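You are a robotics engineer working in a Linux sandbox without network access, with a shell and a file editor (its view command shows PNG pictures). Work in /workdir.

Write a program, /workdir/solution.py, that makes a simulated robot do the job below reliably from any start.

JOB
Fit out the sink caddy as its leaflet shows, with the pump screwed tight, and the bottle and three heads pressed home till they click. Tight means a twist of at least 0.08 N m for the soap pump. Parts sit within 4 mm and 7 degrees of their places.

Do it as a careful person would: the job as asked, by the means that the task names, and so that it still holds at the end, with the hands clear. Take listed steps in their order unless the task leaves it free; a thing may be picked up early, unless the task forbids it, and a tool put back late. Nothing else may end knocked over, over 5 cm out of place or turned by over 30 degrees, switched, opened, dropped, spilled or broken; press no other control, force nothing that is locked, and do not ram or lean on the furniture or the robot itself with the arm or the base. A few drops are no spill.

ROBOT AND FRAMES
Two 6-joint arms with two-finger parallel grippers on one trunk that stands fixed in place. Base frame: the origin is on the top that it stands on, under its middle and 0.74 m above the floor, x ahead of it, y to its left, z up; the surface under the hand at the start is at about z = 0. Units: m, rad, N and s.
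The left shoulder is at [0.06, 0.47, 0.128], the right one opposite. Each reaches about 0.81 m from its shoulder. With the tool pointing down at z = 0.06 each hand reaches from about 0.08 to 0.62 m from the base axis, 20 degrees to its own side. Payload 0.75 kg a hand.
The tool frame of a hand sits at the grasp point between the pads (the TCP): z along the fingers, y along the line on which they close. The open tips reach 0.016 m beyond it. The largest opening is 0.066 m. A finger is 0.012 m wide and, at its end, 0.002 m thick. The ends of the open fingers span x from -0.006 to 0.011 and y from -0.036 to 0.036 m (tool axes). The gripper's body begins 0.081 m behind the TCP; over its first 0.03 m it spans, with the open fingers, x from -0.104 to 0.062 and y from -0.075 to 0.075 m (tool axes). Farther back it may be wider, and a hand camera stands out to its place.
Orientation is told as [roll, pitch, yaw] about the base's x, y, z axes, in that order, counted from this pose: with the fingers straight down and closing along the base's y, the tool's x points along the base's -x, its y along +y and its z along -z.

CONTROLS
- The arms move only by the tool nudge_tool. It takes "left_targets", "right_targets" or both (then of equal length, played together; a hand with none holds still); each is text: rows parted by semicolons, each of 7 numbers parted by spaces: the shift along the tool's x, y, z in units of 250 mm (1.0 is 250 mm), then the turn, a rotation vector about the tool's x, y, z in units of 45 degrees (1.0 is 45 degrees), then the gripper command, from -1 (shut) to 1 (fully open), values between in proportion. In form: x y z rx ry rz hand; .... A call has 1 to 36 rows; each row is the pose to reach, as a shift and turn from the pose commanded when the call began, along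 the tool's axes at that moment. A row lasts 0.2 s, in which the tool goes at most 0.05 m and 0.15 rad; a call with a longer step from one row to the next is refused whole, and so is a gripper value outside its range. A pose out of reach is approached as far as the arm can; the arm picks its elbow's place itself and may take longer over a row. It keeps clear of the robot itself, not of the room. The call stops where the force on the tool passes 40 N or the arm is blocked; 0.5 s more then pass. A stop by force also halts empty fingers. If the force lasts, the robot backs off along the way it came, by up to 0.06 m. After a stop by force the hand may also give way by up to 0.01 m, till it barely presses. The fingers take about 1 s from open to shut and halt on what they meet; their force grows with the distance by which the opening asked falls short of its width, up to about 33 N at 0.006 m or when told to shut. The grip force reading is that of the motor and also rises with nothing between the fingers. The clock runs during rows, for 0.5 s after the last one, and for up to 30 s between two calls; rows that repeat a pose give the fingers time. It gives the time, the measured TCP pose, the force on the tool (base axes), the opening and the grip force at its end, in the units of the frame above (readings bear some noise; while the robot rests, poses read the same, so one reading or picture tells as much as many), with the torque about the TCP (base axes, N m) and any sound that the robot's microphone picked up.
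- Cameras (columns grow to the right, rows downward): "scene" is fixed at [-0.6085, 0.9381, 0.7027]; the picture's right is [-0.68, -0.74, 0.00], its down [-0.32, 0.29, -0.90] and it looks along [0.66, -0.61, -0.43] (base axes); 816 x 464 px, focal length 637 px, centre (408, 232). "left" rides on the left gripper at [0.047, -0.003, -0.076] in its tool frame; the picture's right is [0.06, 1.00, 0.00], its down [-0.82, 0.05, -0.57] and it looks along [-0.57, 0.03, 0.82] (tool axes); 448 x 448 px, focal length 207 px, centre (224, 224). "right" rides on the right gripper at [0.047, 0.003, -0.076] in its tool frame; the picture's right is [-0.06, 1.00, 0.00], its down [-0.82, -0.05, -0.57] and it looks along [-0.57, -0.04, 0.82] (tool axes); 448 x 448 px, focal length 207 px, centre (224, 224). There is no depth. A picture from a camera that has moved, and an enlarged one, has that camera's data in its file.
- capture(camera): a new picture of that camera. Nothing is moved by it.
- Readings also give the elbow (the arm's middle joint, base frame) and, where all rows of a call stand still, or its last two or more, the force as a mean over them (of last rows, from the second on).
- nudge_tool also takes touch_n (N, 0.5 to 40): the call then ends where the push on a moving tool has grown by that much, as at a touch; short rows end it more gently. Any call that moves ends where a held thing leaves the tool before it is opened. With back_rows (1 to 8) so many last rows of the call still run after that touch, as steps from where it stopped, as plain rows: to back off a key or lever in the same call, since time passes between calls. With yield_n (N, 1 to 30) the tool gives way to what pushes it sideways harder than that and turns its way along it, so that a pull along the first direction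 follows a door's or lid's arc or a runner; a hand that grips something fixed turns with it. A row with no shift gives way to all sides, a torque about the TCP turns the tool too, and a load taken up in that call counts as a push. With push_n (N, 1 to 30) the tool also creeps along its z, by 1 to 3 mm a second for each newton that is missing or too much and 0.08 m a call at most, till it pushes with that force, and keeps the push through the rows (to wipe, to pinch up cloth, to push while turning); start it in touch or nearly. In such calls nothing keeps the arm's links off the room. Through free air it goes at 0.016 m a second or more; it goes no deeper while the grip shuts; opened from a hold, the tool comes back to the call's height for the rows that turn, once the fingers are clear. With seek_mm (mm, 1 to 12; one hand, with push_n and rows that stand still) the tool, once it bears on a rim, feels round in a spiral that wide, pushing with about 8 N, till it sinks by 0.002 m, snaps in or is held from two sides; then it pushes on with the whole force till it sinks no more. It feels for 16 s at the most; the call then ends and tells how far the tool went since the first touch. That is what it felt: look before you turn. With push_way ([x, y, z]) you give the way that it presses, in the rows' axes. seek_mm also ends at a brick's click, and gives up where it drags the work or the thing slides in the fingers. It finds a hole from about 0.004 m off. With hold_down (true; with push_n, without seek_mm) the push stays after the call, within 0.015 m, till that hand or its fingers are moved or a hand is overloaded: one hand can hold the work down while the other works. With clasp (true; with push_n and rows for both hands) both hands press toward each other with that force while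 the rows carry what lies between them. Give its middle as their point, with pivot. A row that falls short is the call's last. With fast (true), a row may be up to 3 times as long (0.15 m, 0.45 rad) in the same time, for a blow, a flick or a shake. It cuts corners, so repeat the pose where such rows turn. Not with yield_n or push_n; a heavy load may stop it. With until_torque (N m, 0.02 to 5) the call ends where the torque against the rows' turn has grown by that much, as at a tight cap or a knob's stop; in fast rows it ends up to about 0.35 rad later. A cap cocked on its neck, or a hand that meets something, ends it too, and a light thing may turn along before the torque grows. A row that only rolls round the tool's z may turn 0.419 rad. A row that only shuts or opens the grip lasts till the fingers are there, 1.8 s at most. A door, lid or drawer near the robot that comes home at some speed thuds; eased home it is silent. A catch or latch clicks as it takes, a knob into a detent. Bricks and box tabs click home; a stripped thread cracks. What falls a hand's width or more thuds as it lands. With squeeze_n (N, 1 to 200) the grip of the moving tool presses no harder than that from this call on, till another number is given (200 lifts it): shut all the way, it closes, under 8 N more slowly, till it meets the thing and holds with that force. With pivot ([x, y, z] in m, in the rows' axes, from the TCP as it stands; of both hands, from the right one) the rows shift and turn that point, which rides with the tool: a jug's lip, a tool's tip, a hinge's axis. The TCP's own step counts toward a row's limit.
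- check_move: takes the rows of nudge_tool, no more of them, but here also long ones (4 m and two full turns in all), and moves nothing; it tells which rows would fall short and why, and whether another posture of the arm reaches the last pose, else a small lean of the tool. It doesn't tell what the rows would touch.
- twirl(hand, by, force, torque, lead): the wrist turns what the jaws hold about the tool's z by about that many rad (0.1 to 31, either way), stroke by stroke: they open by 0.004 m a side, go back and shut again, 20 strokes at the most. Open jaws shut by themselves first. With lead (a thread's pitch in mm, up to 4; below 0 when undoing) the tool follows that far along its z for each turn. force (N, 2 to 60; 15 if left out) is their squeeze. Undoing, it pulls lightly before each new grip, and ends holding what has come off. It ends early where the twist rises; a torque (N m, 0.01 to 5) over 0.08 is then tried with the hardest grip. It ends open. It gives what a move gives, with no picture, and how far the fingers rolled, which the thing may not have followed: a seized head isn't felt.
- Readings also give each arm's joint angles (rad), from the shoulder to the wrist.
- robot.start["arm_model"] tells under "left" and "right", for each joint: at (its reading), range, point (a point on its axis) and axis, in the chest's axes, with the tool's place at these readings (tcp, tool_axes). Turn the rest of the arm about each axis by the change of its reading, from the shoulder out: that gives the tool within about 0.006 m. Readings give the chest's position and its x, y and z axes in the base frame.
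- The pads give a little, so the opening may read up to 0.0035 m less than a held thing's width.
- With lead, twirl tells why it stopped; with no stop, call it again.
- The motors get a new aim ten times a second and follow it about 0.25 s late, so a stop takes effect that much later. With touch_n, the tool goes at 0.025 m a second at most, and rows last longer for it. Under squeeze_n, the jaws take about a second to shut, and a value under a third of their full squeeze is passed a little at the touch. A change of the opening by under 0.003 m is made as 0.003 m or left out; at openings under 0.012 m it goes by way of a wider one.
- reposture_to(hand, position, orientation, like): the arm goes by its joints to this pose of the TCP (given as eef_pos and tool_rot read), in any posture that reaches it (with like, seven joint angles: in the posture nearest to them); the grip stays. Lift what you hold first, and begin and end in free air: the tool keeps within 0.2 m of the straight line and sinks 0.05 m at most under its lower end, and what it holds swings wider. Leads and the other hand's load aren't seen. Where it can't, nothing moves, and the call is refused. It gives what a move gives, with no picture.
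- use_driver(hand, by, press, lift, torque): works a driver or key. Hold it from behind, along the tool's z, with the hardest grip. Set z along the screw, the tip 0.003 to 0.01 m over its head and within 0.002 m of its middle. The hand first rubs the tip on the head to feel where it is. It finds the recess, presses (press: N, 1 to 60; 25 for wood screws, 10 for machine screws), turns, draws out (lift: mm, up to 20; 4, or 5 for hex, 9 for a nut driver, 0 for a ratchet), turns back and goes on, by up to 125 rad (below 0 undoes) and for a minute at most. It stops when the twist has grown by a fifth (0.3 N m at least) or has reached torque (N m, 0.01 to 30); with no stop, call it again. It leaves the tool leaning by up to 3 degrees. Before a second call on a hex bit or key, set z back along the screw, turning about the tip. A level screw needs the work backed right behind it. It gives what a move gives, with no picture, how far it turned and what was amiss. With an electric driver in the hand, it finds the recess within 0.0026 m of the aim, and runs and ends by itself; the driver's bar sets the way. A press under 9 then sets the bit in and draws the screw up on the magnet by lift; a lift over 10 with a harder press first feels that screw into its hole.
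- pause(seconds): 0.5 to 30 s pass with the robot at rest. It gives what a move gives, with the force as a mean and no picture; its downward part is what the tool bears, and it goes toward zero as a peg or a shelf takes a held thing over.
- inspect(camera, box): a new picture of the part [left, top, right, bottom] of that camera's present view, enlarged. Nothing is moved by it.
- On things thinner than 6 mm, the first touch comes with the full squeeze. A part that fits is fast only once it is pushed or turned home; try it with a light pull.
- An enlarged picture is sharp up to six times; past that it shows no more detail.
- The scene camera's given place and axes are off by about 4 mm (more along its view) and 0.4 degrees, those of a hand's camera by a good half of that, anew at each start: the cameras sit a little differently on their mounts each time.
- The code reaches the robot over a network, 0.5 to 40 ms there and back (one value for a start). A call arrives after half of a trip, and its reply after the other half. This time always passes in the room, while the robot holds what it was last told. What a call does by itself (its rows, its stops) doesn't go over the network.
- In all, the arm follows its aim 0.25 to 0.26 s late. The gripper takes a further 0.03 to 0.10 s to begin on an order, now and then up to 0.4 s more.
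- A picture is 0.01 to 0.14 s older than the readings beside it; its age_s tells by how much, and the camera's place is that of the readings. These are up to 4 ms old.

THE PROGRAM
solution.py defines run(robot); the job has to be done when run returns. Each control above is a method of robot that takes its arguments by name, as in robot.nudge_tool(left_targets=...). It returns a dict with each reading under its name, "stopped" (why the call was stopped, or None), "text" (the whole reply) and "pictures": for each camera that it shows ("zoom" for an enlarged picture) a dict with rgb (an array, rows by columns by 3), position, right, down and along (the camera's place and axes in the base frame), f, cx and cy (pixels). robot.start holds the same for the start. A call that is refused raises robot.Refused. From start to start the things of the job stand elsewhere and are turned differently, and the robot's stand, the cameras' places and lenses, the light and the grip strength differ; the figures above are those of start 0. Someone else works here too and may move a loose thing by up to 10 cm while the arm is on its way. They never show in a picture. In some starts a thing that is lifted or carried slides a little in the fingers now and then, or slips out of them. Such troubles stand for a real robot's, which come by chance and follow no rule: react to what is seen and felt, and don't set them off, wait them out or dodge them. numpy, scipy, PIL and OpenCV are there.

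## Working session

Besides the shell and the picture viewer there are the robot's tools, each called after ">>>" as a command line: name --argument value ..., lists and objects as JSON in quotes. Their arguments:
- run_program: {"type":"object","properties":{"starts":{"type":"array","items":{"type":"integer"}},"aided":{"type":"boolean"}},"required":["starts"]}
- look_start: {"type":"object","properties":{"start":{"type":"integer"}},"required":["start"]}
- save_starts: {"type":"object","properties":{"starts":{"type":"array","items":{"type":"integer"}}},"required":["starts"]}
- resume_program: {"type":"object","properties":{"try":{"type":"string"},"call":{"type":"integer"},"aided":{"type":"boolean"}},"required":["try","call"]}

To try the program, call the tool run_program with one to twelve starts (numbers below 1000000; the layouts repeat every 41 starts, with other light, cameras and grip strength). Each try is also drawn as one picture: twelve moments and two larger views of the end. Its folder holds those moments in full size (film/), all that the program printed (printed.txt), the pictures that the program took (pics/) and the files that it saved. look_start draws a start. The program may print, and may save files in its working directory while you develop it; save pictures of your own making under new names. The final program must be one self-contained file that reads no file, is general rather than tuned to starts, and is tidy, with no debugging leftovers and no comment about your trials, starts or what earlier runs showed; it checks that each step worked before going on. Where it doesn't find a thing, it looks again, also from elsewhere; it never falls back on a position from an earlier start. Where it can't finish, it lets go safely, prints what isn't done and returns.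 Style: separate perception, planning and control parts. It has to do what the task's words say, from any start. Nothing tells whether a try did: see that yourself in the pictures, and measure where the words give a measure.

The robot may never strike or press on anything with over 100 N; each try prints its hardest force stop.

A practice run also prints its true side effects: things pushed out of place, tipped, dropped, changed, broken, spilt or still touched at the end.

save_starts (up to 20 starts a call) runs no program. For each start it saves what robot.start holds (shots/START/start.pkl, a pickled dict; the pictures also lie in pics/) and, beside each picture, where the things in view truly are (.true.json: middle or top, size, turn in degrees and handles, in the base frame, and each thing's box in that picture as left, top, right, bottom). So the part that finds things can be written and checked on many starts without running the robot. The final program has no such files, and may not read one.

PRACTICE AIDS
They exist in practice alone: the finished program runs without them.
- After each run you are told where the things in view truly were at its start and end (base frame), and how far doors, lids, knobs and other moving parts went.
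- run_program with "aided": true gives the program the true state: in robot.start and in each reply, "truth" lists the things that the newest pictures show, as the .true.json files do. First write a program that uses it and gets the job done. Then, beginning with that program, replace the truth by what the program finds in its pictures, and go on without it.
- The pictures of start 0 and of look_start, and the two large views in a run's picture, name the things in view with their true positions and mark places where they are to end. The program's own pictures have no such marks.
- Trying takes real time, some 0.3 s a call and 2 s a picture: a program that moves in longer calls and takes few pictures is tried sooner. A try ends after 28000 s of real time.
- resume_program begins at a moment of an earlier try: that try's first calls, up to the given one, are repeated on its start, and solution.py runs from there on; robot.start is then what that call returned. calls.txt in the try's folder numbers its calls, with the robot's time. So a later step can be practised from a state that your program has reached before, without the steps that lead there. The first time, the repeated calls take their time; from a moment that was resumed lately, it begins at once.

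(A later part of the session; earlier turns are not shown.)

```bash
cd /workdir; cat dev/src/55_regrasp.py 2>/dev/null || cat dev/src/55_regrasp*
```

```text
# ======================================================================================
# Planning: which hand takes a part how, and where it changes its grip on the way
# ======================================================================================

REGRASP_COST = 1.2


@dataclass
class Stance:
    """A hand's pose at a part that rests at `place`; upward tells the way in and out (see Kinematics.backed)."""
    side: str
    hold: Hold
    tool: np.ndarray
    place: np.ndarray
    upward: float
    cost: float


class Stances:
    """The best stance for each of some places and each of some (side, hold) options."""

    def __init__(self, spaces, options, places, symmetries, lift, lean_cost, slant=0.55):
        self.options, self.places = options, np.array(places)
        self.cost = np.full((len(places), len(options)), np.inf)
        self.choices = {}
        for k, (side, hold) in enumerate(options):
            turned = self.places[:, None] @ symmetries
            costs, upward = rate_stances(spaces[side], hold, turned @ hold.tool, lift, lean_cost, slant)
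            best = np.arange(len(places)), costs.argmin(1)
            self.cost[:, k] = costs[best] + hold.cost
            self.choices[k] = turned[best], upward[best]

    def stance(self, place, option):
        (side, hold), (turned, upward) = self.options[option], self.choices[option]
        return Stance(side, hold, turned[place] @ hold.tool, turned[place], upward[place], self.cost[place, option])


def rate_stances(space, hold, tools, lift, lean_cost, slant):
    """The cost of each tool pose (infinite where it won't do) and the best way in to it. slant is
    how much the closing line may rise."""
    size, tools = tools.shape[:-2], tools.reshape(-1, 4, 4)
    cost, upward = np.full(len(tools), np.inf), np.zeros(len(tools))
    space = space.with_gap(hold.gap)
    left = np.flatnonzero((tools[:, 2, 2] < -0.3) & (np.abs(tools[:, 2, 1]) < slant))
    q, room = space.arm.solve(tools[left])
    above = raised(tools[left], lift)
    good = np.minimum(room, space.arm.solve(space.arm.within_reach(above, above[:, :3, 3], 3 * DEG))[1]) > 0.03
    room = np.minimum(room, space.arm.solve(above)[1])
    good[good] = space.allows(q[good], 1.5 * MM)
    left, q, room = left[good], q[good], room[good]
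    plain = lean_cost * np.arccos(np.minimum(-tools[left, 2, 2], 1)) ** 2 + 2 * np.maximum(0.25 - room, 0) \
        + 0.5 * ~space.allows(q, 3.5 * MM) + 0.2 * ~space.allows(q, 8 * MM) \
        + 0.06 * q[:, 3] ** 2 + 0.15 * np.maximum(q[:, 1], 0) ** 2 + 2 * np.abs(tools[left, 2, 1]) \
        + 1.2 * np.maximum(0.75 - q[:, 2] + space.arm.crook, 0)
    for way in (0.0, 0.5, 1.0):
        good = np.isinf(cost[left])
        for distance, margin in ((HOVER, 5 * MM), (45 * MM, 2 * MM), (20 * MM, 1.5 * MM)):
            there, room = space.arm.solve(space.arm.backed(tools[left[good]], distance, way))
            good[good] = (room > 0.02) & (np.abs(there - q[good]).max(1) < 1.0) & space.allows(there, margin)
        cost[left[good]], upward[left[good]] = plain[good] + 0.4 * way, way
    return cost.reshape(size), upward.reshape(size)


def open_spots(terrain):
    """Spots of open table, the roomiest and most central first."""
    spots = np.array([(x, y, 0) for x in np.arange(0.1, 0.52, 0.035) for y in np.arange(-0.42, 0.43, 0.035)])
    room = sum(terrain.height(spots, margin) < 3 * MM for margin in (44 * MM, 60 * MM, 80 * MM))
    chosen = []
    for k in np.argsort(np.abs(spots[:, 1]) + np.abs(spots[:, 0] - 0.25) - room):
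        if room[k] and all(length(spots[k] - other) > 0.09 for other in chosen):
            chosen.append(spots[k])
    return chosen


def free_places(terrain, kind):
    """Poses in which a part may be set down on open table, and what each costs."""
    places, costs, chosen = [], [], open_spots(terrain)
    for rest, cost in [(rest, 0.0) for rest in kind.rests[:kind.stable]] + [(rest, 1.0) for rest in kind.spills]:
        rest = shift(*-apply(rest, kind.shape.centre)[:2]) @ rest
        yaws = np.arange(0, 360 / kind.repeats(rest), 30) * DEG
        places += [shift(*spot) @ spin(2, yaw) @ rest for spot in chosen[:16] for yaw in yaws]
        costs += [cost] * (len(places) - len(costs))
    places = np.array(places).reshape(-1, 4, 4)
    free = terrain.clears(raised(places, 20 * MM), skin_of(kind.shape, 14 * MM), 15 * MM)
    return places[free], np.array(costs)[free]


def crowding(first, second):
    """What it costs that the hands come close in two holds on the same part; infinite if they might touch."""
    palm = PALM.solids.placed(first.tool)
    fingers = Solids.joined([FINGER.solids.placed(T) for T in finger_poses(first.tool, first.gap)])
    points = apply(second.tool, np.vstack([hand_points(round(second.gap, 3), 6 * MM), skin_of(PALM, 14 * MM)]))
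    gap = palm.distance(points).min()
    return 60 * max(55 * MM - gap, 0) if gap > 20 * MM and fingers.distance(points).min() > 4 * MM else np.inf


class Route:
    """Plans a part's way to its seat. spaces: the room for each arm without the part itself."""

    def __init__(self, spaces, part, seat, shunned):
        self.spaces, self.part, self.kind, self.shunned = spaces, part, part.kind, shunned
        self.options = [(side, hold) for side in SIDES for hold in self.kind.holds]
        self.seat = seat

    @cached_property
    def finishes(self):
        return self.at_seat(self.options)

    def at_seat(self, options):
        return Stances(self.spaces, options, [self.seat], self.kind.symmetries, self.part.entry - 2 * MM, 0.8)

    def penalty(self, purpose, options):
        return np.array([self.shunned.get((purpose, side, hold), 0.0) for side, hold in options])

    def whim(self, purpose, count):
        """Random costs for some places, so that a step that has failed is tried elsewhere."""
        weight = self.penalty(purpose, self.options).sum()
        return np.random.default_rng(int(10 * weight)).uniform(0, 2 * weight, (count, 1))

    @cached_property
    def starts(self):
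        return Stances(self.spaces, self.options, [self.part.pose], self.kind.symmetries, self.part.depth, 0.25)

    def blocked(self):
        return not np.isfinite(self.starts.cost).any()

    def from_rest(self):
        """The stance in which to pick the part up where it is now."""
        costs = self.starts.cost[0] + self.penalty("pick", self.options)
        return self.starts.stance(0, self.onward(self.options, costs, self.finishes)[0])

    def aside(self, options, costs):
        """Which of the options is best for setting the part down on open table, and the stance there."""
        usable = np.flatnonzero(np.isfinite(costs))
        cost, index, _, stance = self.by_table([options[k] for k in usable], costs[usable])
        if not np.isfinite(cost):
            raise Trouble(f"there is no room for the {self.part.name}")
        return usable[index], stance()

    def from_hand(self, side, hold):
        """Where to take the part that is held thus: ("seat", stance), ("table", stance) or
        ("hand", (giver's stance, taker's stance))."""
        options = [(side, hold)]
        return self.onward(options, np.zeros(1), self.at_seat(options))[1:]

    def for_turning(self):
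        """A stance from straight above from which the hand can turn the seated part all round."""
        hold = min(self.kind.holds, key=lambda hold: hold.tool[2, 2])
        hold = Hold(shift(z=3 * MM) @ hold.tool, hold.width)
        place = shift(*self.part.pose[:2, 3], self.seat[2, 3] + 5 * MM)
        stances = Stances(self.spaces, [(side, hold) for side in SIDES], [place], self.kind.symmetries, 0.0, 0.0)
        costs = stances.cost[0] + self.penalty("turn", stances.options)
        for k, side in enumerate(SIDES):
            space = self.spaces[side].with_gap(OPEN)
            costs[k] += 5 * np.mean(~space.allows(space.arm.solve(place @ self.kind.symmetries @ hold.tool)[0], 2 * MM))
        LOG("   turning", costs)  #DEV
        if not np.isfinite(costs.min()):
            raise Trouble(f"no hand can reach the {self.part.name} from above")
        return stances.stance(0, np.argmin(costs))

    def roll_span(self, side, q):
        """Between which rolls of the wrist, on either side of the present one, the hand is free."""
        rolls = np.linspace(-2.8, 2.8, 57)
        free = self.spaces[side].with_gap(OPEN).allows(np.c_[np.tile(q[:5], (len(rolls), 1)), rolls], 2 * MM)
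        blocked = rolls[~free]
        low, high = blocked[blocked < q[5]].max(initial=-2.9) + 0.1, blocked[blocked >= q[5]].min(initial=2.9) - 0.1
        if high - low < 0.5:
            raise Trouble(f"there is no room to turn the {self.part.name}")
        return low, high

    def in_place(self, purpose, holds):
        """The best stance, with one of these holds, at the part that stands in its parent, or None."""
        options = [(side, hold) for side in SIDES for hold in holds]
        stances = Stances(self.spaces, options, [self.part.pose], self.kind.symmetries, 0.0, 0.8)
        costs = stances.cost[0] + self.penalty(purpose, options)
        return stances.stance(0, np.argmin(costs)) if np.isfinite(costs.min()) else None

    def onward(self, options, costs, finishes):
        """The best of the options that have these costs so far, and its next destination."""
        direct = costs + finishes.cost[0] + self.penalty("seat", options)
        first = int(np.argmin(direct))
        plans = [(direct[first], first, "seat", lambda: finishes.stance(0, first))]
        usable = np.flatnonzero(np.isfinite(costs))
        if len(usable) and direct[first] > costs.min() + REGRASP_COST + self.finishes.cost.min():
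            change = self.by_table if self.kind.stable else self.by_hand
            cost, index, purpose, stance = change([options[k] for k in usable], costs[usable])
            plans.append((cost, usable[index], purpose, stance))
        cost, index, purpose, stance = min(plans, key=lambda plan: plan[0])
        if not np.isfinite(cost):
            raise Trouble(f"no way was found to bring the {self.part.name} to its place")
        LOG("   route", self.part.name, purpose, round(cost, 2))  #DEV
        return index, purpose, stance()

    def remaining(self):
        return self.finishes.cost[0] + self.penalty("seat", self.options)

    @cached_property
    def places(self):
        return free_places(self.spaces["left"].terrain, self.kind)

    def on_table(self, options):
        places, costs = self.places
        stances = Stances(self.spaces, options, places, self.kind.symmetries, 8 * MM, 0.25)
        stances.cost += costs[:, None] / 2
        return stances

    def by_table(self, options, costs):
        if not len(self.places[0]):
            return np.inf, 0, "table", None
        first = self.on_table(options)
        penalties = self.penalty("table", options) + self.whim("table", len(first.cost))
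        so_far = costs + first.cost + penalties + REGRASP_COST
        last = np.flatnonzero(np.isfinite(self.remaining()))
        ahead = (self.on_table([self.options[k] for k in last]).cost + self.remaining()[last]).min(1, initial=np.inf)
        if (so_far + ahead[:, None]).min() > costs.min() + 2 * REGRASP_COST + 2.0:
            steps = self.on_table(self.options).cost
            for _ in range(3):
                in_hand = (steps + ahead[:, None]).min(0) + REGRASP_COST
                ahead = np.minimum(ahead, (steps + in_hand).min(1))
        place, index = np.unravel_index(np.argmin(so_far + ahead[:, None]), so_far.shape)
        return so_far[place, index] + ahead[place], index, "table", lambda: first.stance(place, index)

    def by_hand(self, options, costs):
        """The best handover. A plate that is held by its edges is tilted for it; where the taker
        can't finish, it may pass the plate back."""
        by_edges = options[0][1].width > 10 * MM
        places = np.array([shift(x, y, z) @ spin(2, yaw * DEG) @ spin(1, tilt * DEG) @ spin(0, lean * DEG)
                           for x, y, z in ((0.26, 0, 0.17), (0.2, 0, 0.21), (0.32, 0, 0.22))
                           for yaw in range(0, 360, 30) for lean in (-25, 0, 25)
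                           for tilt in ((-45, 45) if by_edges else (0,))])
        unturned, remaining = np.eye(4)[None], self.remaining()
        if by_edges:
            remaining = np.minimum(remaining, remaining.min() + 3 * REGRASP_COST)
        takers = [(side, Hold(S @ hold.tool, hold.width), cost) for (side, hold), cost in zip(self.options, remaining)
                  for S in self.kind.symmetries if np.isfinite(cost) and hold.width < 10 * MM]
        giving = Stances(self.spaces, options, places, unturned, 0.0, 0.2, 0.85)
        taking = Stances(self.spaces, [taker[:2] for taker in takers], places, unturned, 0.0, 0.2, 0.85)
        giving.cost += self.whim("hand", len(places))
        taking.cost += [taker[2] for taker in takers]
        total = (costs + giving.cost)[:, :, None] + taking.cost[:, None] + REGRASP_COST
        for (i, (side, hold)), (j, (other, taken, _)) in itertools.product(enumerate(options), enumerate(takers)):
            if np.isfinite(total[:, i, j]).any():
                total[:, i, j] += np.inf if side == other else crowding(hold, taken)
        for flat in np.argsort(total, axis=None)[:200]:
            place, i, j = np.unravel_index(flat, total.shape)
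            pair = giving.stance(place, i), taking.stance(place, j)
            if np.isfinite(total[place, i, j]) and self.can_meet(*pair):
                return total[place, i, j], i, "hand", lambda: pair
        return np.inf, 0, "hand", None

    def can_meet(self, giving, taking):
        """Whether the taker can come straight at the giver from a distance, with the arms well apart."""
        giver, taker = self.spaces[giving.side].arm, self.spaces[taking.side].arm
        q, room = taker.solve(np.array([taking.tool, taker.backed(taking.tool, 2 * HOVER, 0)]))
        near, far = ball_gaps(arm_balls(giver, giver.solve(giving.tool)[0]), arm_balls(taker, q))
        return not giving.upward + taking.upward and room.min() > 0.02 \
            and self.spaces[taking.side].allows(q, 20 * MM).all() \
            and min(near[:8].min(), near[:, :8].min(), far.min()) > 0.03
```

```bash
cd /workdir; cat dev/src/85_skills.py
```

```text
# ======================================================================================
# Control: picking up, setting down and fitting
# ======================================================================================

THREAD, PITCH, TIGHT = 4 * np.pi, 3 * MM, 0.14
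OTHER_ARM = certainty(1 * MM, 0.15 * DEG)
SWINGS = (0, -12, 12, -25, 25)
SLIPS = sorted(itertools.product(range(-16, 17, 8), range(-16, 17, 8), SWINGS), key=np.linalg.norm)
DABS = np.array([(0, 0), (0, 0), (0.9, 0), (-0.9, 0), (0, 0.9), (0, -0.9), (1.8, 0), (-1.8, 0)]) * MM


def slipped(x, z, turn):
    """A slide (mm, along the tool's axes) and a turn (degrees) between the pads."""
    return shift(x * MM, 0, (z + 10) * MM) @ spin(1, turn * DEG) @ shift(z=-10 * MM)


def circling(force, turns):
    """Forces for successive rows: steadily downward, with a small part that goes round."""
    angle = np.arange(6 * turns) * 60 * DEG
    sway = min(0.4 * force, 2.0) * np.c_[np.cos(angle), np.sin(angle), 0 * angle]
    return np.vstack([sway, np.zeros((2, 3))]) - force * UP


def upright(tool, axis):
    """The tool at its height and roll, pointing straight down the vertical through this point."""
    return shift(*axis[:2], tool[2, 3]) @ spin(2, np.arctan2(-tool[1, 0], -tool[0, 0])) @ DOWNWARD


class Fitter(Explorer):
    """The skills of the job. Each raises Trouble when what it sees or feels is not as planned."""

    def view_of(self, hand, shape, T):
        outline = apply(T, shape.centre + 1.15 * (shape.points - shape.centre))
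        return [self.rig.close_up(self.rig.station(hand.side), outline)]

    def check(self, guess, name):
        SHOW(name, guess, guess.views, self)  #DEV
        if guess.support < 0.55:
            raise Trouble(f"the {name} is not where it was expected")

    def look_at(self, hand, thing, reach):
        """Refines the pose of a thing that rests on the table or stands in another."""
        views = self.view_of(hand, thing.shape, thing.pose)
        guess = self.world.refine(thing, views, self.blockers(thing), reach)
        self.check(guess, thing.name)
        self.world.put(thing, guess.pose)

    def load_guess(self, hand, T, shift_doubt, turn_doubt):
        """The part in the hand, about at T; it can only slide and turn between the pads. A plate
        lies flat on them, whatever its thin edges seem to show."""
        hold, play = hand.load.hold, 1.0
        if hold.width < 5 * MM:
            slip, play = inverse(hand.tool) @ T @ hold.tool, 0.05
            flat = shift(*slip[:3, 3] * [1, 0, 1]) @ spin(1, np.arctan2(slip[0, 2], slip[2, 2]))
            T = hand.tool @ flat @ inverse(hold.tool)
        prior = certainty((shift_doubt, play * 0.5 * MM, shift_doubt), (play * 1.5 * DEG, turn_doubt, play * 1.5 * DEG),
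                          hand.tool[:3, :3])
        return Guess(hand.load.shape, T, prior, apply(inverse(T) @ hand.tool, 10 * MM * UP))

    def find_load(self, hand, views, poses):
        """The best guess of the part in the hand, fitted from these poses in turn till one agrees well."""
        best = None
        for T in poses:
            if best is None or best.support < 0.75:
                guess = self.load_guess(hand, T, 2 * MM, 4 * DEG)
                fit([guess], views, narrowing(6 * MM), self.blockers(hand.load.part))
                best = guess if best is None or guess.support > best.support + 0.05 else best
        return best

    def look_at_load(self, hand):
        """Checks that the part is still in the hand and finds how it sits there."""
        load, tool = hand.load, hand.tool
        if not hand.holds():
            raise Trouble(f"the {load.part.name} has slipped out of the fingers")
        views = self.view_of(hand, load.part.shape, tool @ load.pose)
        best = self.find_load(hand, views, [raised(tool, -sag * MM) @ slipped(0, 0, turn) @ load.pose
                                            for sag in (0, 7, 14) for turn in SWINGS])
        self.check(best, load.part.name + " in the hand")
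        load.update(inverse(tool) @ best.pose)

    def draw_back(self, hand, tool, distance, upward):
        """Takes the hand to the tool pose and back from there, as far as the arm has room."""
        poses = np.array([hand.arm.backed(tool, share * distance, upward) for share in (0, 0.25, 0.5, 0.75, 1)])
        q, room = hand.arm.solve(poses)
        possible = (room > -0.02) & self.space(hand).fits_arm(q, 0)
        self.rig.slide(hand, *poses[:1 + np.argmin(np.r_[possible[1:], False])])

    def close_in(self, hand, part, stance):
        """Takes the open fingers from the hover to both sides of the part."""
        self.rig.slide(hand, hand.arm.backed(part.pose @ stance.hold.tool, 30 * MM, stance.upward))
        self.look_at(hand, part, 3 * MM)
        self.rig.grip(hand, stance.hold.gap)
        self.ease_in(hand, part.pose @ stance.hold.tool, stance.upward)
        if part.kind.flat and stance.hold.width > 6 * MM:
            self.touch_down(hand, part.pose @ stance.hold.tool)

    def touch_down(self, hand, tool):
        """Lowers the fingertips from this pose onto what a flat thing lies on, to take it by its edges."""
        for _ in range(2):
            self.rig.bear(hand, raised(tool, -3.5 * MM), tool[:3, 3], np.tile(-1.5 * UP, (3, 1)))
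            LOG("   touch", (hand.tool - tool)[:3, 3] * 1e3, hand.force)  #DEV

    def ease_in(self, hand, tool, upward):
        """Takes the open fingers the last of the way; if they bear on something there, the push is taken off."""
        for distance, rounds in ((18 * MM, 2), (4 * MM, 1), (0, 3)):
            miss = self.rig.ease(hand, hand.arm.backed(tool, distance, upward), rounds, 1 * MM)
        if length(miss) > 2.5 * MM:
            miss = self.rig.ease(hand, tool, 3, 1.5 * MM)
        LOG("   eased in", miss * 1e3, hand.force)  #DEV
        if length(miss) > 5 * MM:
            raise Trouble("the fingers met something on their way in")
        if hand.force[2] > 0.7 * RESISTANCE:
            self.rig.slide(hand, raised(hand.tool, 1.5 * MM))

    def grasp(self, hand, part, hold, T):
        """Shuts the fingers on the part that stands at T."""
        self.rig.pinch(hand, part.kind.soft)
        LOG("   grasp gap", hand.gap)  #DEV
        least = 0.5 * hold.width if part.kind.soft else max(hold.width - 6 * MM, 1 * MM)
        if not least < hand.gap < hold.width + 2 * MM:
            self.rig.grip(hand, hold.gap)
            raise Trouble(f"the fingers did not get hold of the {part.name}")
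        held = inverse(hand.tool) @ T
        held[1, 3] -= apply(held, apply(hold.tool, 10 * MM * UP))[1]
        hand.load = Load(part, hold, held, hand.gap)

    def approach(self, part, stance):
        """Brings a hand's open fingers to both sides of a part; returns the hand."""
        hand = self.rig.hands[stance.side]
        self.go(self.rig.other(hand), PARKED)
        part.pose = stance.place
        self.remap()
        self.go_to(hand, hand.arm.backed(stance.tool, HOVER, stance.upward))
        if part.rider_of is self.world.block:
            self.look_at(hand, part.rider_of, 6 * MM)
        self.look_at(hand, part, 6 * MM)
        self.rig.check_reach(hand, part.pose @ stance.hold.tool)
        self.close_in(hand, part, stance)
        return hand

    def take(self, part, stance):
        hand = self.approach(part, stance)
        self.grasp(hand, part, stance.hold, part.pose)
        part.pose, part.rider_of, part.packed, part.perched = None, None, None, False
        self.remap()
        return hand

    def pick(self, part, stance):
        depth = part.depth
        hand = self.take(part, stance)
        self.draw_back(hand, raised(hand.tool, depth), 20 * MM, 1)
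        self.look_at_load(hand)

    def tool_for(self, hand, place):
        return hand.arm.within_reach(place @ inverse(hand.load.pose), hand.load.part.kind.lip(place), 4 * DEG)

    def let_go(self, hand, stance, carrier, tool):
        """Leaves the part on the carrier (None for the table), centred at this pose of the tool."""
        part = hand.load.part
        part.pose, part.rider_of = tool @ hand.load.pose, carrier
        self.withdraw(hand, stance, tool)

    def withdraw(self, hand, stance, tool):
        """Opens the fingers as wide as there is room, centres them at the tool pose and draws them back."""
        hand.load = None
        gap, wide = stance.hold.gap, min(stance.hold.gap + 12 * MM, OPEN)
        roomy = self.space(hand).with_gap(wide).fits_hand(hand.q[None], 4 * MM)[0]
        self.rig.grip(hand, wide if roomy else gap)
        self.rig.ease(hand, tool, 2, 2 * MM)
        self.draw_back(hand, tool, HOVER, stance.upward)
        self.rig.grip(hand, OPEN)
        self.remap()

    def set_down(self, hand, stance):
        part = hand.load.part
        self.go_to(hand, hand.arm.backed(self.tool_for(hand, raised(stance.place, 8 * MM)), 20 * MM, 1))
        self.look_at_load(hand)
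        for height, rounds in ((6 * MM, 1), (2 * MM, 2), (-1.5 * MM, 1)):
            self.rig.ease(hand, self.tool_for(hand, raised(stance.place, height)), rounds)
        LOG("   set down", hand.force)  #DEV
        self.let_go(hand, stance, None, hand.tool)
        part.pose = stance.place
        self.look_at(hand, part, 6 * MM)

    def put_away(self, hand):
        """Lowers the load onto open table, however it hangs in the fingers, and lets go."""
        drop = max(apply(hand.load.pose, hand.load.part.shape.points)[:, 2].max(), 17 * MM)
        tools = np.array([shift(*spot[:2], drop + 2 * MM) @ spin(2, yaw * DEG) @ DOWNWARD
                          for spot in open_spots(self.terrain) for yaw in (0, 90, -90)]).reshape(-1, 4, 4)
        q, room = hand.arm.solve(raised(tools, 40 * MM))
        good = (np.minimum(room, hand.arm.solve(tools)[1]) > 0.1) & self.space(hand).allows(q, 15 * MM)
        if not good.any():
            raise Trouble(f"there is no room for the {hand.load.part.name}")
        self.go(hand, q[np.argmax(good)])
        with suppress(Trouble):
            self.rig.slide(hand, tools[np.argmax(good)], touch_n=5)
        self.go(hand, hand.q)
        hand.load.part.last, hand.load = hand.tool[:3, 3], None
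        self.rig.grip(hand, OPEN)
        self.draw_back(hand, hand.tool, HOVER, 1)

    def take_over(self, hand, part, hold, T):
        """Closes in on a part that the other hand holds about at T, and grips it."""
        for distance, reach in ((HOVER, 5 * MM), (30 * MM, 3 * MM)):
            self.rig.slide(hand, hand.arm.backed(T @ hold.tool, distance, 0))
            views = self.view_of(hand, part.shape, T)
            guess = Guess(part.shape, T, certainty(reach / 2, 1.5 * DEG))
            fit([guess], views, narrowing(reach), self.blockers(part))
            self.check(guess, part.name + " in the other hand")
            T = guess.pose
        self.rig.grip(hand, hold.gap)
        self.ease_in(hand, T @ hold.tool, 0)
        self.grasp(hand, part, hold, T)

    def hand_over(self, giver, giving, taking):
        part, taker = giver.load.part, self.rig.other(giver)
        self.go(taker, PARKED)
        self.go_to(giver, self.tool_for(giver, giving.place))
        self.look_at_load(giver)
        T = giver.tool @ giver.load.pose
        self.go_to(taker, taker.arm.backed(T @ taking.hold.tool, 2 * HOVER, 0))
        try:
            self.take_over(taker, part, taking.hold, T)
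        except Trouble:
            self.draw_back(taker, taker.tool, 1.5 * HOVER, 0)
            raise
        self.withdraw(giver, giving, giver.tool)
        self.draw_back(giver, giver.tool, HOVER / 2, 0)
        self.look_at_load(taker)
        self.go(giver, PARKED)

    def watch(self, hand, part, tools):
        """Takes the other hand to where it sees the part's seat, clear of this one at these tool poses."""
        watcher, seat = self.rig.other(hand), self.world.seat_of(part)
        points = apply(seat, ring(part.entry + 6 * MM, 0.03, count=12))
        centres, radii = arm_balls(hand.arm, np.vstack([hand.q, hand.arm.solve(np.array(tools))[0]]))
        space = Space(watcher.arm, self.terrain, (centres.reshape(-1, 3), np.tile(radii, len(centres)) + 0.025))
        blockers = Solids.joined([POLE.solids, arm_solids(hand.arm, hand.q, hand.gap), *self.blockers()])
        beside, face = (hand.tool @ hand.arm.mount)[:3, 3], part.kind.flat * seat[:3, 0]
        self.go(watcher, best_view(space, watcher.q, points, blockers, beside, face))

    def site_views(self, hand, part, T):
        """Both hand cameras' views of the caddy and of the part, which is about at T. If the caddy
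        has shifted, the model follows it."""
        caddy = self.world.caddy
        site = np.vstack([apply(place, part.shape.points) for place in (T, self.world.seat_of(part))])
        targets = np.vstack([site + 12 * MM, site - 12 * MM]), apply(caddy.pose, CADDY.points * 1.1)
        stations = [self.rig.station(h.side) for h in (hand, self.rig.other(hand))]
        views = [self.rig.close_up(station, points) for station in stations for points in targets]
        guess = refit(CADDY, caddy.pose, views[1::2], self.blockers(caddy), 9 * MM, {stations[1]: OTHER_ARM})
        self.check(guess, caddy.name)
        self.world.put(caddy, guess.pose)
        return views

    def fit_site(self, views, part, guess, reach):
        """Fits the part's guess, its parent and the caddy at once, as the first camera's arm reckons them."""
        parent, caddy = part.parent, self.world.caddy
        level = certainty((reach, reach, 0.7 * MM), (0.15 * DEG, 0.15 * DEG, 7 * reach))
        guesses = {caddy: Guess(CADDY, caddy.pose, level)}
        if parent is not caddy:
            guesses[parent] = Guess(parent.shape, parent.pose, certainty((reach / 2, reach / 2, 1 * MM), 2 * DEG))
        guesses[part] = guess
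        fit(list(guesses.values()), views, narrowing(reach), self.blockers(*guesses), {views[-1].station: OTHER_ARM})
        for thing, fitted in guesses.items():
            self.check(fitted, thing.name)
        self.world.put(caddy, levelled(guesses[caddy].pose))
        if parent is not caddy:
            self.world.put(parent, guesses[parent].pose)

    def over_seat(self, hand, place):
        """The posture that holds the load a little above its entry, aside from whatever stands close."""
        steps = [spin(2, heading * DEG)[:3, 0] * aside * MM for aside in (0, 4, 8, 12) for heading in range(0, 360, 45)]
        tools = [self.tool_for(hand, shift(*step) @ raised(place, hand.load.part.entry + 15 * MM)) for step in steps]
        q, room = hand.arm.solve(np.array(tools))
        free = sum(self.space(hand).allows(q, margin) & (room > -0.02) for margin in (4 * MM, 7 * MM))
        return q[np.argmax(free)]

    def offer(self, hand, stance):
        """Brings the held part to just over its seat; returns its pose when seated."""
        load, part = hand.load, hand.load.part
        variant = inverse(self.world.seat_of(part)) @ stance.place
        self.go(hand, self.over_seat(hand, stance.place))
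        self.look_at_load(hand)
        self.watch(hand, part, [stance.tool, hand.arm.backed(stance.tool, HOVER, stance.upward)])
        views = self.site_views(hand, part, hand.tool @ load.pose)
        poses = [load.pose] + [slipped(*slip) @ inverse(load.hold.tool) for slip in SLIPS]
        guess = self.load_guess(hand, self.find_load(hand, views, hand.tool @ poses).pose, 1.5 * MM, 3 * DEG)
        self.fit_site(views, part, guess, 4 * MM)
        load.update(inverse(hand.tool) @ guess.pose)
        return self.world.seat_of(part) @ variant

    def height_over(self, hand, place):
        return (hand.tool @ hand.load.pose)[2, 3] - place[2, 3]

    def astray(self, hand, place):
        """How far to the side of its place the mouth of the held part is."""
        lip = hand.load.part.kind.lip
        return (lip(hand.tool @ hand.load.pose) - lip(place)) * [1, 1, 0]

    def bear_on(self, hand, place, lead, forces):
        """Bears on the mouth of the held part, aimed at the place from lead below where it is. The
        aim gives way where the caddy guides the part; elsewhere it is steered back to the middle."""
        load, part = hand.load, hand.load.part
        height, aside = self.height_over(hand, place), self.astray(hand, place)
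        if part.guided:
            load.trim = aside / 2 * (height < part.entry - 4 * MM)
        else:
            load.trim = np.clip(load.trim - aside / 2, -3 * MM, 3 * MM)
        there = shift(*load.trim) @ raised(place, height - lead)
        clicks = self.rig.clicks
        self.rig.bear(hand, self.tool_for(hand, there), part.kind.lip(there), forces)
        load.clicked |= self.rig.clicks > clicks and self.height_over(hand, place) < 4 * MM
        LOG("   bear", round(-forces[-1][2], 1), (part.kind.lip(hand.tool @ load.pose) - part.kind.lip(place)) * 1e3, hand.force, hand.gap)  #DEV

    def back_out(self, hand, place):
        part = hand.load.part
        self.rig.slide(hand, self.tool_for(hand, raised(place, part.entry + 15 * MM)), speed=0.04)
        part.rider_of = None
        raise Stuck(f"the {part.name} does not go in")

    def enter(self, hand, place, rim):
        """Dabs the held part at its opening, whose rim it meets at this height, till it is in."""
        self.rig.ease(hand, self.tool_for(hand, raised(place, rim + 8 * MM)))
        for aim in (place @ shift(*dab) for dab in DABS):
            for height, rounds in ((4 * MM, 5), (0, 1), (-3 * MM, 1)):
                self.rig.ease(hand, self.tool_for(hand, raised(aim, rim + height)), rounds)
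                LOG("   at", round(height * 1e3, 1), ((hand.tool @ hand.load.pose)[:3, 3] - place[:3, 3]) * 1e3, hand.force)  #DEV
            for progress in (-np.inf, 0.7 * MM, 1.5 * MM):
                if progress < rim - self.height_over(hand, place) < 2.5 * MM:
                    self.bear_on(hand, aim, 1.5 * MM, circling(2.5, 2))
            if self.height_over(hand, place) < rim - 2.5 * MM:
                return
        self.back_out(hand, place)

    def sink(self, hand, place):
        """Lets the held part down with a light, circling push till it stops, or strays as it does
        when it turns in the fingers; returns its height."""
        part, height, force, stalls = hand.load.part, self.height_over(hand, place), 2.0, 0
        while stalls < (3 if height > (7 if part.fastening else 2) * MM else 1) and height > -4 * MM and force < 13:
            sliding = force == 2 and 20 * MM < height < part.entry - 5 * MM
            lead = np.clip(height - 18 * MM, 2 * MM, 7 * MM) if sliding else 1.5 * MM
            self.bear_on(hand, place, lead, circling(force, 1 if sliding else 2))
            sunk, height = height - self.height_over(hand, place), self.height_over(hand, place)
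            if part.guided and length(self.astray(hand, place)) > 5 * MM:
                break
            if sunk > 0.8 * MM:
                force, stalls = max(force - sunk / (2 * MM), 2.0), 0
            else:
                force, stalls = force + 1.5, stalls + (hand.force[2] > 3)
        return height

    def press(self, hand, place):
        """Pushes on the held part, harder and harder, till it clicks."""
        load, force = hand.load, 10
        with suppress(Trouble):
            while not load.clicked and force < 50 and hand.force[2] < 35 and self.height_over(hand, place) > -4 * MM:
                self.bear_on(hand, place, 0, np.array([-force * UP] * 4))
                force += 4
        load.part.fast |= load.clicked

    def push_home(self, hand, place):
        """Takes the held part, which has entered, to its seat."""
        part = hand.load.part
        part.rider_of = part.parent
        if self.sink(hand, place) > 11 * MM and not part.fast:
            self.back_out(hand, place)
        if part.fastening == "click":
            self.press(hand, place)

    def release(self, hand, stance, place):
        """Takes the push off the held part, which is about at the place, and lets go of it there."""
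        part = hand.load.part
        if part.kind.soft:
            self.rig.ease(hand, self.tool_for(hand, raised(place, 0.5 * MM)), 4, 0.8 * MM)
        else:
            self.bear_on(hand, place, 0, np.array([-0.5 * UP] * 3))
        SNAP(self, hand, "down")  #DEV
        self.let_go(hand, stance, part.parent, self.tool_for(hand, raised(place, self.height_over(hand, place))))

    def let_settle(self, hand, stance, place):
        """Centres the held part and slackens the grip, so that its thread meets the mate under its own weight."""
        self.rig.ease(hand, self.tool_for(hand, raised(place, self.height_over(hand, place))), 3, 1 * MM)
        LOG("   settle", ((hand.tool @ hand.load.pose)[:3, 3] - place[:3, 3]) * 1e3, hand.force)  #DEV
        part, tool = hand.load.part, hand.tool
        for gap in hand.gap + np.array([-3, 0.2]) * MM:
            self.rig.grip(hand, gap)
        self.let_go(hand, stance, part.parent, tool)

    def insert(self, hand, stance):
        """Puts the held part into its seat."""
        part = hand.load.part
        place = self.offer(hand, stance)
        for rim in part.rims:
            self.enter(hand, place, rim)
        if part.fastening == "screw":
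            self.let_settle(hand, stance, place)
        else:
            self.push_home(hand, place)
            self.release(hand, stance, place)

    def reseat(self, part, stance):
        """Lifts a part that stands in its parent a little, which frees it if it is jammed and lets
        a latch take again, and pushes it home. Returns the hand."""
        place = self.world.nearest_seat(part, stance.place)
        hand = self.take(part, stance)
        if part.fast:
            place = hand.tool @ hand.load.pose
        part.rider_of, height = part.parent, self.height_over(hand, place)
        for lifted_to in np.clip(part.entry - 5 * MM, height, height + np.array([4, 8]) * MM):
            self.rig.ease(hand, self.tool_for(hand, raised(place, lifted_to)), 2, 1 * MM)
        LOG("   lifted", round(self.height_over(hand, place) * 1e3, 1), hand.force)  #DEV
        self.push_home(hand, place)
        self.release(hand, stance, place)
        return hand

    def push(self, part, stance):
        """Presses on a part with the fingertips. Returns the hand."""
        hand = self.approach(part, stance)
        place, part.pose = part.pose, None
        hand.load = Load(part, stance.hold, inverse(stance.hold.tool), hand.gap)
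        self.remap()
        self.press(hand, place)
        hand.load, part.pose = None, place
        self.draw_back(hand, hand.tool, HOVER, stance.upward)
        self.rig.grip(hand, OPEN)
        self.remap()
        return hand

    def turn(self, hand, axis, angle):
        """Turns the hand about the upright axis, bearing down lightly. Returns the twist that it meets."""
        T = upright(hand.tool, axis)
        self.rig.bear(hand, T, T[:3, 3], np.tile(-6 * UP, (int(angle / 0.13) + 3, 1)), hand.arm.sign * angle)
        LOG("   turn", round(angle, 2), hand.tool[:3, 3] * 1e3, hand.force, round(hand.torque[2], 2))  #DEV
        return hand.torque[2]

    def stroke(self, hand, part, axis, end):
        """Turns the gripped part till the wrist's roll is at the end, the part is tight or the
        fingers slip off it, then takes the twist off. Returns the angle."""
        start, sign = hand.q[5], hand.arm.sign
        twist = [self.turn(hand, axis, angle) for angle in (0, 0, 0.15)][-1]
        while not part.fast and sign * (end - hand.q[5]) > 0.3 and length(hand.tool[:2, 3] - axis[:2]) < 4 * MM:
            before, twist = twist, self.turn(hand, axis, 0.3)
            part.fast = (before + twist) / 2 > TIGHT
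        if twist > TIGHT:
            self.turn(hand, axis, 0)
        return sign * (hand.q[5] - start)

    def screw(self, part, stance, route):
        """Turns the part down its thread, stroke by stroke, in a grip that slips before the thread
        can strip. Returns the hand."""
        hand = self.approach(part, stance)
        axis, turned = (part.pose @ stance.hold.tool)[:3, 3], 0.0
        start, end = route.roll_span(hand.side, hand.q)[::int(hand.arm.sign)]
        while not part.fast and turned < 1.5 * THREAD:
            self.rig.grip(hand, stance.hold.gap)
            self.rig.follow(hand, densely([hand.q, np.r_[hand.q[:5], start]], 0.02))
            height = stance.tool[2, 3] - PITCH * min(turned, THREAD) / (2 * np.pi)
            self.rig.ease(hand, upright(raised(hand.tool, height - hand.tool[2, 3]), axis), 3, 1 * MM)
            self.rig.grip(hand, 0, 18 if turned < THREAD + 1 else 26)
            turned += max(self.stroke(hand, part, axis, end), 0.5)
        self.withdraw(hand, stance, upright(hand.tool, axis))
        return hand

    def verify(self, hand, part):
        """Finds out how a part stands in or on its parent."""
        views = self.site_views(hand, part, part.pose)
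        guess = self.world.find_over_seat(part, views, self.blockers(part))
        guess = Guess(part.shape, guess.pose, certainty(2 * MM, 3 * DEG))
        self.fit_site(views, part, guess, 4 * MM)
        self.world.put(part, guess.pose)
        self.remap()
        LOG("   misfit", np.array(self.world.misfit(part)) / [MM, MM, DEG])  #DEV

    def examine(self, part):
        """Takes both hands to where they see a part that stands in its parent, and verifies it."""
        near, far = sorted(self.hands, key=lambda hand: length(hand.arm.shoulder - part.pose[:3, 3]))
        for hand in self.hands:
            self.go(hand, PARKED)
        self.watch(far, part, [far.tool])
        with suppress(Trouble):
            self.watch(near, part, [near.tool])
        self.verify(near, part)
```

```bash
cd /workdir; cat dev/src/90_job.py; cat dev/t82.py
```

```text
# ======================================================================================
# The job
# ======================================================================================

ATTEMPTS = 10
ATTEMPTS = 6  #DEV


class Job(Fitter):
    """Takes the parts in the leaflet's order, checks each and copes with what goes wrong."""

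    def __init__(self, robot):
        super().__init__(robot)
        self.shunned, self.step, self.moved, self.unheard = {}, None, set(), 0

    def route(self, part, *layouts):
        """The planner for a part among the other things as they stand now, or as in the layouts."""
        terrain = self.terrain_with(*layouts or [self.world.layout(part)])
        spaces = {hand.side: Space(hand.arm, terrain, arm_balls(self.rig.other(hand).arm, PARKED))
                  for hand in self.hands}
        seat = self.world.planned(part)[part.parent] @ part.seat if layouts else self.world.seat_of(part)
        return Route(spaces, part, seat, self.shunned)

    def attempt(self, purpose, stance):
        """Notes the step that is being tried, so that another is preferred if it fails."""
        self.step = (purpose, stance.side, stance.hold)
        LOG("  ", purpose, stance.side, "lean", round(np.degrees(np.arccos(min(1, -stance.tool[2, 2])))), "up", stance.upward, "cost", round(stance.cost, 2), stance.tool[:3, 3] * 1e3)  #DEV
        return stance

    def in_the_way(self, part):
        """The part that has to be moved now so that this one can be picked up in its turn, if any."""
        layout = {**self.world.layout(part), **self.world.planned(part)}
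        if not self.route(part, layout).blocked():
            return None
        near = [other for other in self.world.loose() if length(other.pose[:3, 3] - part.pose[:3, 3]) < 0.2]
        return next((other for other in sorted(near, key=lambda other: other is not part)
                     if other not in self.moved and not self.route(other, self.world.layout(other)).blocked()
                     and (other is part or not self.route(part, {**layout, other: None}).blocked())), None)

    def move_aside(self, part):
        """Sets a part, in a hand or on the table, down where it will be free in its turn."""
        later = self.route(part, self.world.layout(part), self.world.planned(part))
        if part.pose is not None:
            now = self.route(part, self.world.layout(part))
            index = later.aside(now.options, now.starts.cost[0] + now.penalty("pick", now.options))[0]
            self.pick(part, self.attempt("pick", now.starts.stance(0, index)))
        hand = self.carrier()
        self.set_down(hand, self.attempt("table", later.aside([(hand.side, hand.load.hold)], np.zeros(1))[1]))

    def make_room(self, part):
        """Sees to it that this part and all later ones can be picked up."""
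        if self.carrier() and self.carrier().load.part is not part:
            self.move_aside(self.carrier().load.part)
        for other in map(self.in_the_way, [] if self.carrier() else self.world.loose()):
            if other:
                self.moved.add(other)
                self.move_aside(other)

    def bring(self, part):
        """Takes the part, by as many changes of grip as it needs, into its seat. Returns the hand."""
        for _ in range(12):
            hand = self.carrier()
            if hand is None:
                self.pick(part, self.attempt("pick", self.route(part).from_rest()))
                checkpoint(self, "picked")  #DEV
                continue
            purpose, stance = self.route(part).from_hand(hand.side, hand.load.hold)
            if purpose == "seat":
                self.insert(hand, self.attempt(purpose, stance))
                return hand
            if purpose == "table":
                self.set_down(hand, self.attempt(purpose, stance))
            else:
                self.hand_over(hand, self.attempt(purpose, stance[0]), stance[1])
        raise Trouble(f"the {part.name} did not get to its place")

    def revisit(self, skill, part, holds):
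        """Uses a skill on a part that stands in its parent, if a hand can get at it, and looks at the result."""
        stance = self.route(part).in_place(skill.__name__, holds)
        if stance:
            hand = skill(part, self.attempt(skill.__name__, stance))
            with suppress(Trouble):
                self.watch(hand, part, [hand.tool])
            self.verify(hand, part)

    def secure(self, part):
        """Presses home what has a latch, in the grip and then with the fingertips, till every latch
        up to this part has been heard to take, or has borne the hardest push twice and sits low."""
        due = self.world.latching(part)
        owed = lambda: len(due) - (self.rig.clicks - self.rig.pops + self.unheard)
        for other in 2 * due[:2]:
            for skill, holds in ((self.reseat, other.kind.holds), (self.push, other.kind.pushes)):
                if owed() > 0:
                    self.revisit(skill, other, holds)
        if part in due:
            part.fast = owed() <= 0 or self.world.misfit(part)[0] < 2 * MM
        self.unheard += owed() - sum(not other.fast for other in due)

    def fit_part(self, part):
        """One try at fitting a part; it counts as fitted once it is seen to sit right."""
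        self.make_room(part)
        if part.pose is None and not self.carrier():
            raise Trouble(f"the {part.name} was not found")
        if part.rider_of is part.parent:
            self.examine(part)
            if part.kind.soft and self.world.misfit(part)[0] > 15 * MM:
                part.rider_of, part.perched = None, True
        if part.rider_of is not part.parent:
            self.verify(self.bring(part), part)
        elif not self.world.sits_right(part) and not self.world.ready_to_fasten(part):
            self.revisit(self.reseat, part, part.kind.holds)
        checkpoint(self, "released")  #DEV
        if part.fastening == "screw" and self.world.ready_to_fasten(part) and not self.world.sits_right(part):
            self.secure(part)
            route, part.fast = self.route(part), False
            self.verify(self.screw(part, self.attempt("turn", route.for_turning()), route), part)
        if self.world.ready_to_fasten(part) or not part.fastening:
            self.secure(part)
        part.fitted = self.world.sits_right(part)

    def retreat(self):
        """Lets go of all that is not safely held and takes both hands out of the way."""
        for hand in self.hands:
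            if hand.load and hand.load.part.rider_of:
                hand.load.part.pose, hand.load = hand.tool @ hand.load.pose, None
            if hand.load and not hand.holds():
                hand.load.part.last, hand.load = hand.tool[:3, 3], None
            if not hand.load:
                self.rig.grip(hand, min(hand.gap + 10 * MM, OPEN))
        for hand in sorted(self.hands, key=lambda hand: -hand.tool[2, 3]):
            with suppress(Trouble):
                self.draw_back(hand, hand.tool, np.clip(0.17 - hand.tool[2, 3], 0.04, HOVER), 1)
            self.go(hand, PARKED)
            if not hand.load:
                self.rig.grip(hand, OPEN)

    def empty_hands(self):
        for hand in self.hands:
            if hand.load:
                self.put_away(hand)
                self.go(hand, PARKED)

    def prepare(self):
        self.rise()
        self.take_stock(self.get_bearings())

    def finish(self, part):
        self.shunned, lost_track, carried = {}, False, None
        for _ in range(ATTEMPTS):
            self.step = None
            try:
                if lost_track:
                    self.retreat()
                    if self.carrier() and self.carrier().load is carried:
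                        self.empty_hands()
                    carried = self.carrier() and self.carrier().load
                    self.take_stock(self.overviews())
                    lost_track = False
                checkpoint(self, part.name)  #DEV
                self.fit_part(part)
                if part.fitted:
                    return
                raise Stuck(f"the {part.name} does not sit right yet")
            except SETBACKS as trouble:
                print(f"Trying again: {trouble}.")
                LOG("TROUBLE", self.rig.robot.n, trouble, "" if isinstance(trouble, Trouble) else __import__("traceback").format_exc())  #DEV
                lost_track = not isinstance(trouble, Stuck)
                self.rig.doubt_aims()
                penalty = 3.0 if isinstance(trouble, OutOfReach) else 0.5
                self.shunned[self.step] = self.shunned.get(self.step, 0.0) + penalty
        raise Trouble(f"the {part.name} could not be fitted")

    def undone(self):
        return [part for part in self.world.parts if not part.fitted]

    def work(self):
        try:
            self.prepare()
            for _ in range(3):
                if self.undone():
                    for part in self.undone():
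                        self.finish(part)
                    self.retreat()
                    self.world.review(self.overviews() + self.close_looks())
                    self.remap()
        except SETBACKS as trouble:
            print(f"Giving up: {trouble}.")
        for step in (self.retreat, self.empty_hands):
            with suppress(*SETBACKS):
                step()
        undone = [part.name for part in self.undone()]
        undone += ["a latch that was not heard to click"] * (self.unheard > 0)
        print("Not done: " + ", ".join(undone) + "." if undone else "All parts are fitted.")


def run(robot):
    cv2.setNumThreads(1)
    Job(robot).work()
from cp import *
import glob
rows=[]
for f in glob.glob('/workdir/runs/0[67][0689]_*/moves.pkl'):
    cps=glob.glob(f.replace('moves.pkl','cp_*.pkl'))
    if not cps: continue
    S=pickle.load(open(cps[0],'rb')); A={s:Kinematics(s,S['start']) for s in SIDES}
    L=[]
    with open(f,'rb') as g:
        while True:
            try: L.append(pickle.load(g))
            except EOFError: break
    for a,b in zip(L,L[1:]):
        if a[0]!=b[0] or len(b)<7 or not b[6] or not a[6]: continue
        K=A[a[0]]; d=K.tool(b[1])[:3,3]-K.tool(a[1])[:3,3]; m=K.tool(b[2])[:3,3]-K.tool(a[2])[:3,3]
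        if length(d)<0.012 and K.tool(b[2])[2,3]<0.2 and abs(a[5][2])<3 and abs(b[5][2])<3:
            rows.append((b[2][2]-K.crook,length(m-d),m[2], length(b[5][:2])))
R=np.array(rows); print(len(R),K.crook)
for lo,hi in zip([0,.25,.3,.35,.4,.45,.5,.55,.6,.7,.8,1,1.3],[.25,.3,.35,.4,.45,.5,.55,.6,.7,.8,1,1.3,3]):
    k=(R[:,0]>=lo)&(R[:,0]<hi)
    if k.sum(): print(lo,hi,k.sum(),'miss mm med/90',(np.percentile(R[k,1],[50,90])*1e3).round(1),'rose>1.5mm %.2f'%np.mean(R[k,2]>0.0015),'side force',np.percentile(R[k,3],[50,90]).round(1))
```

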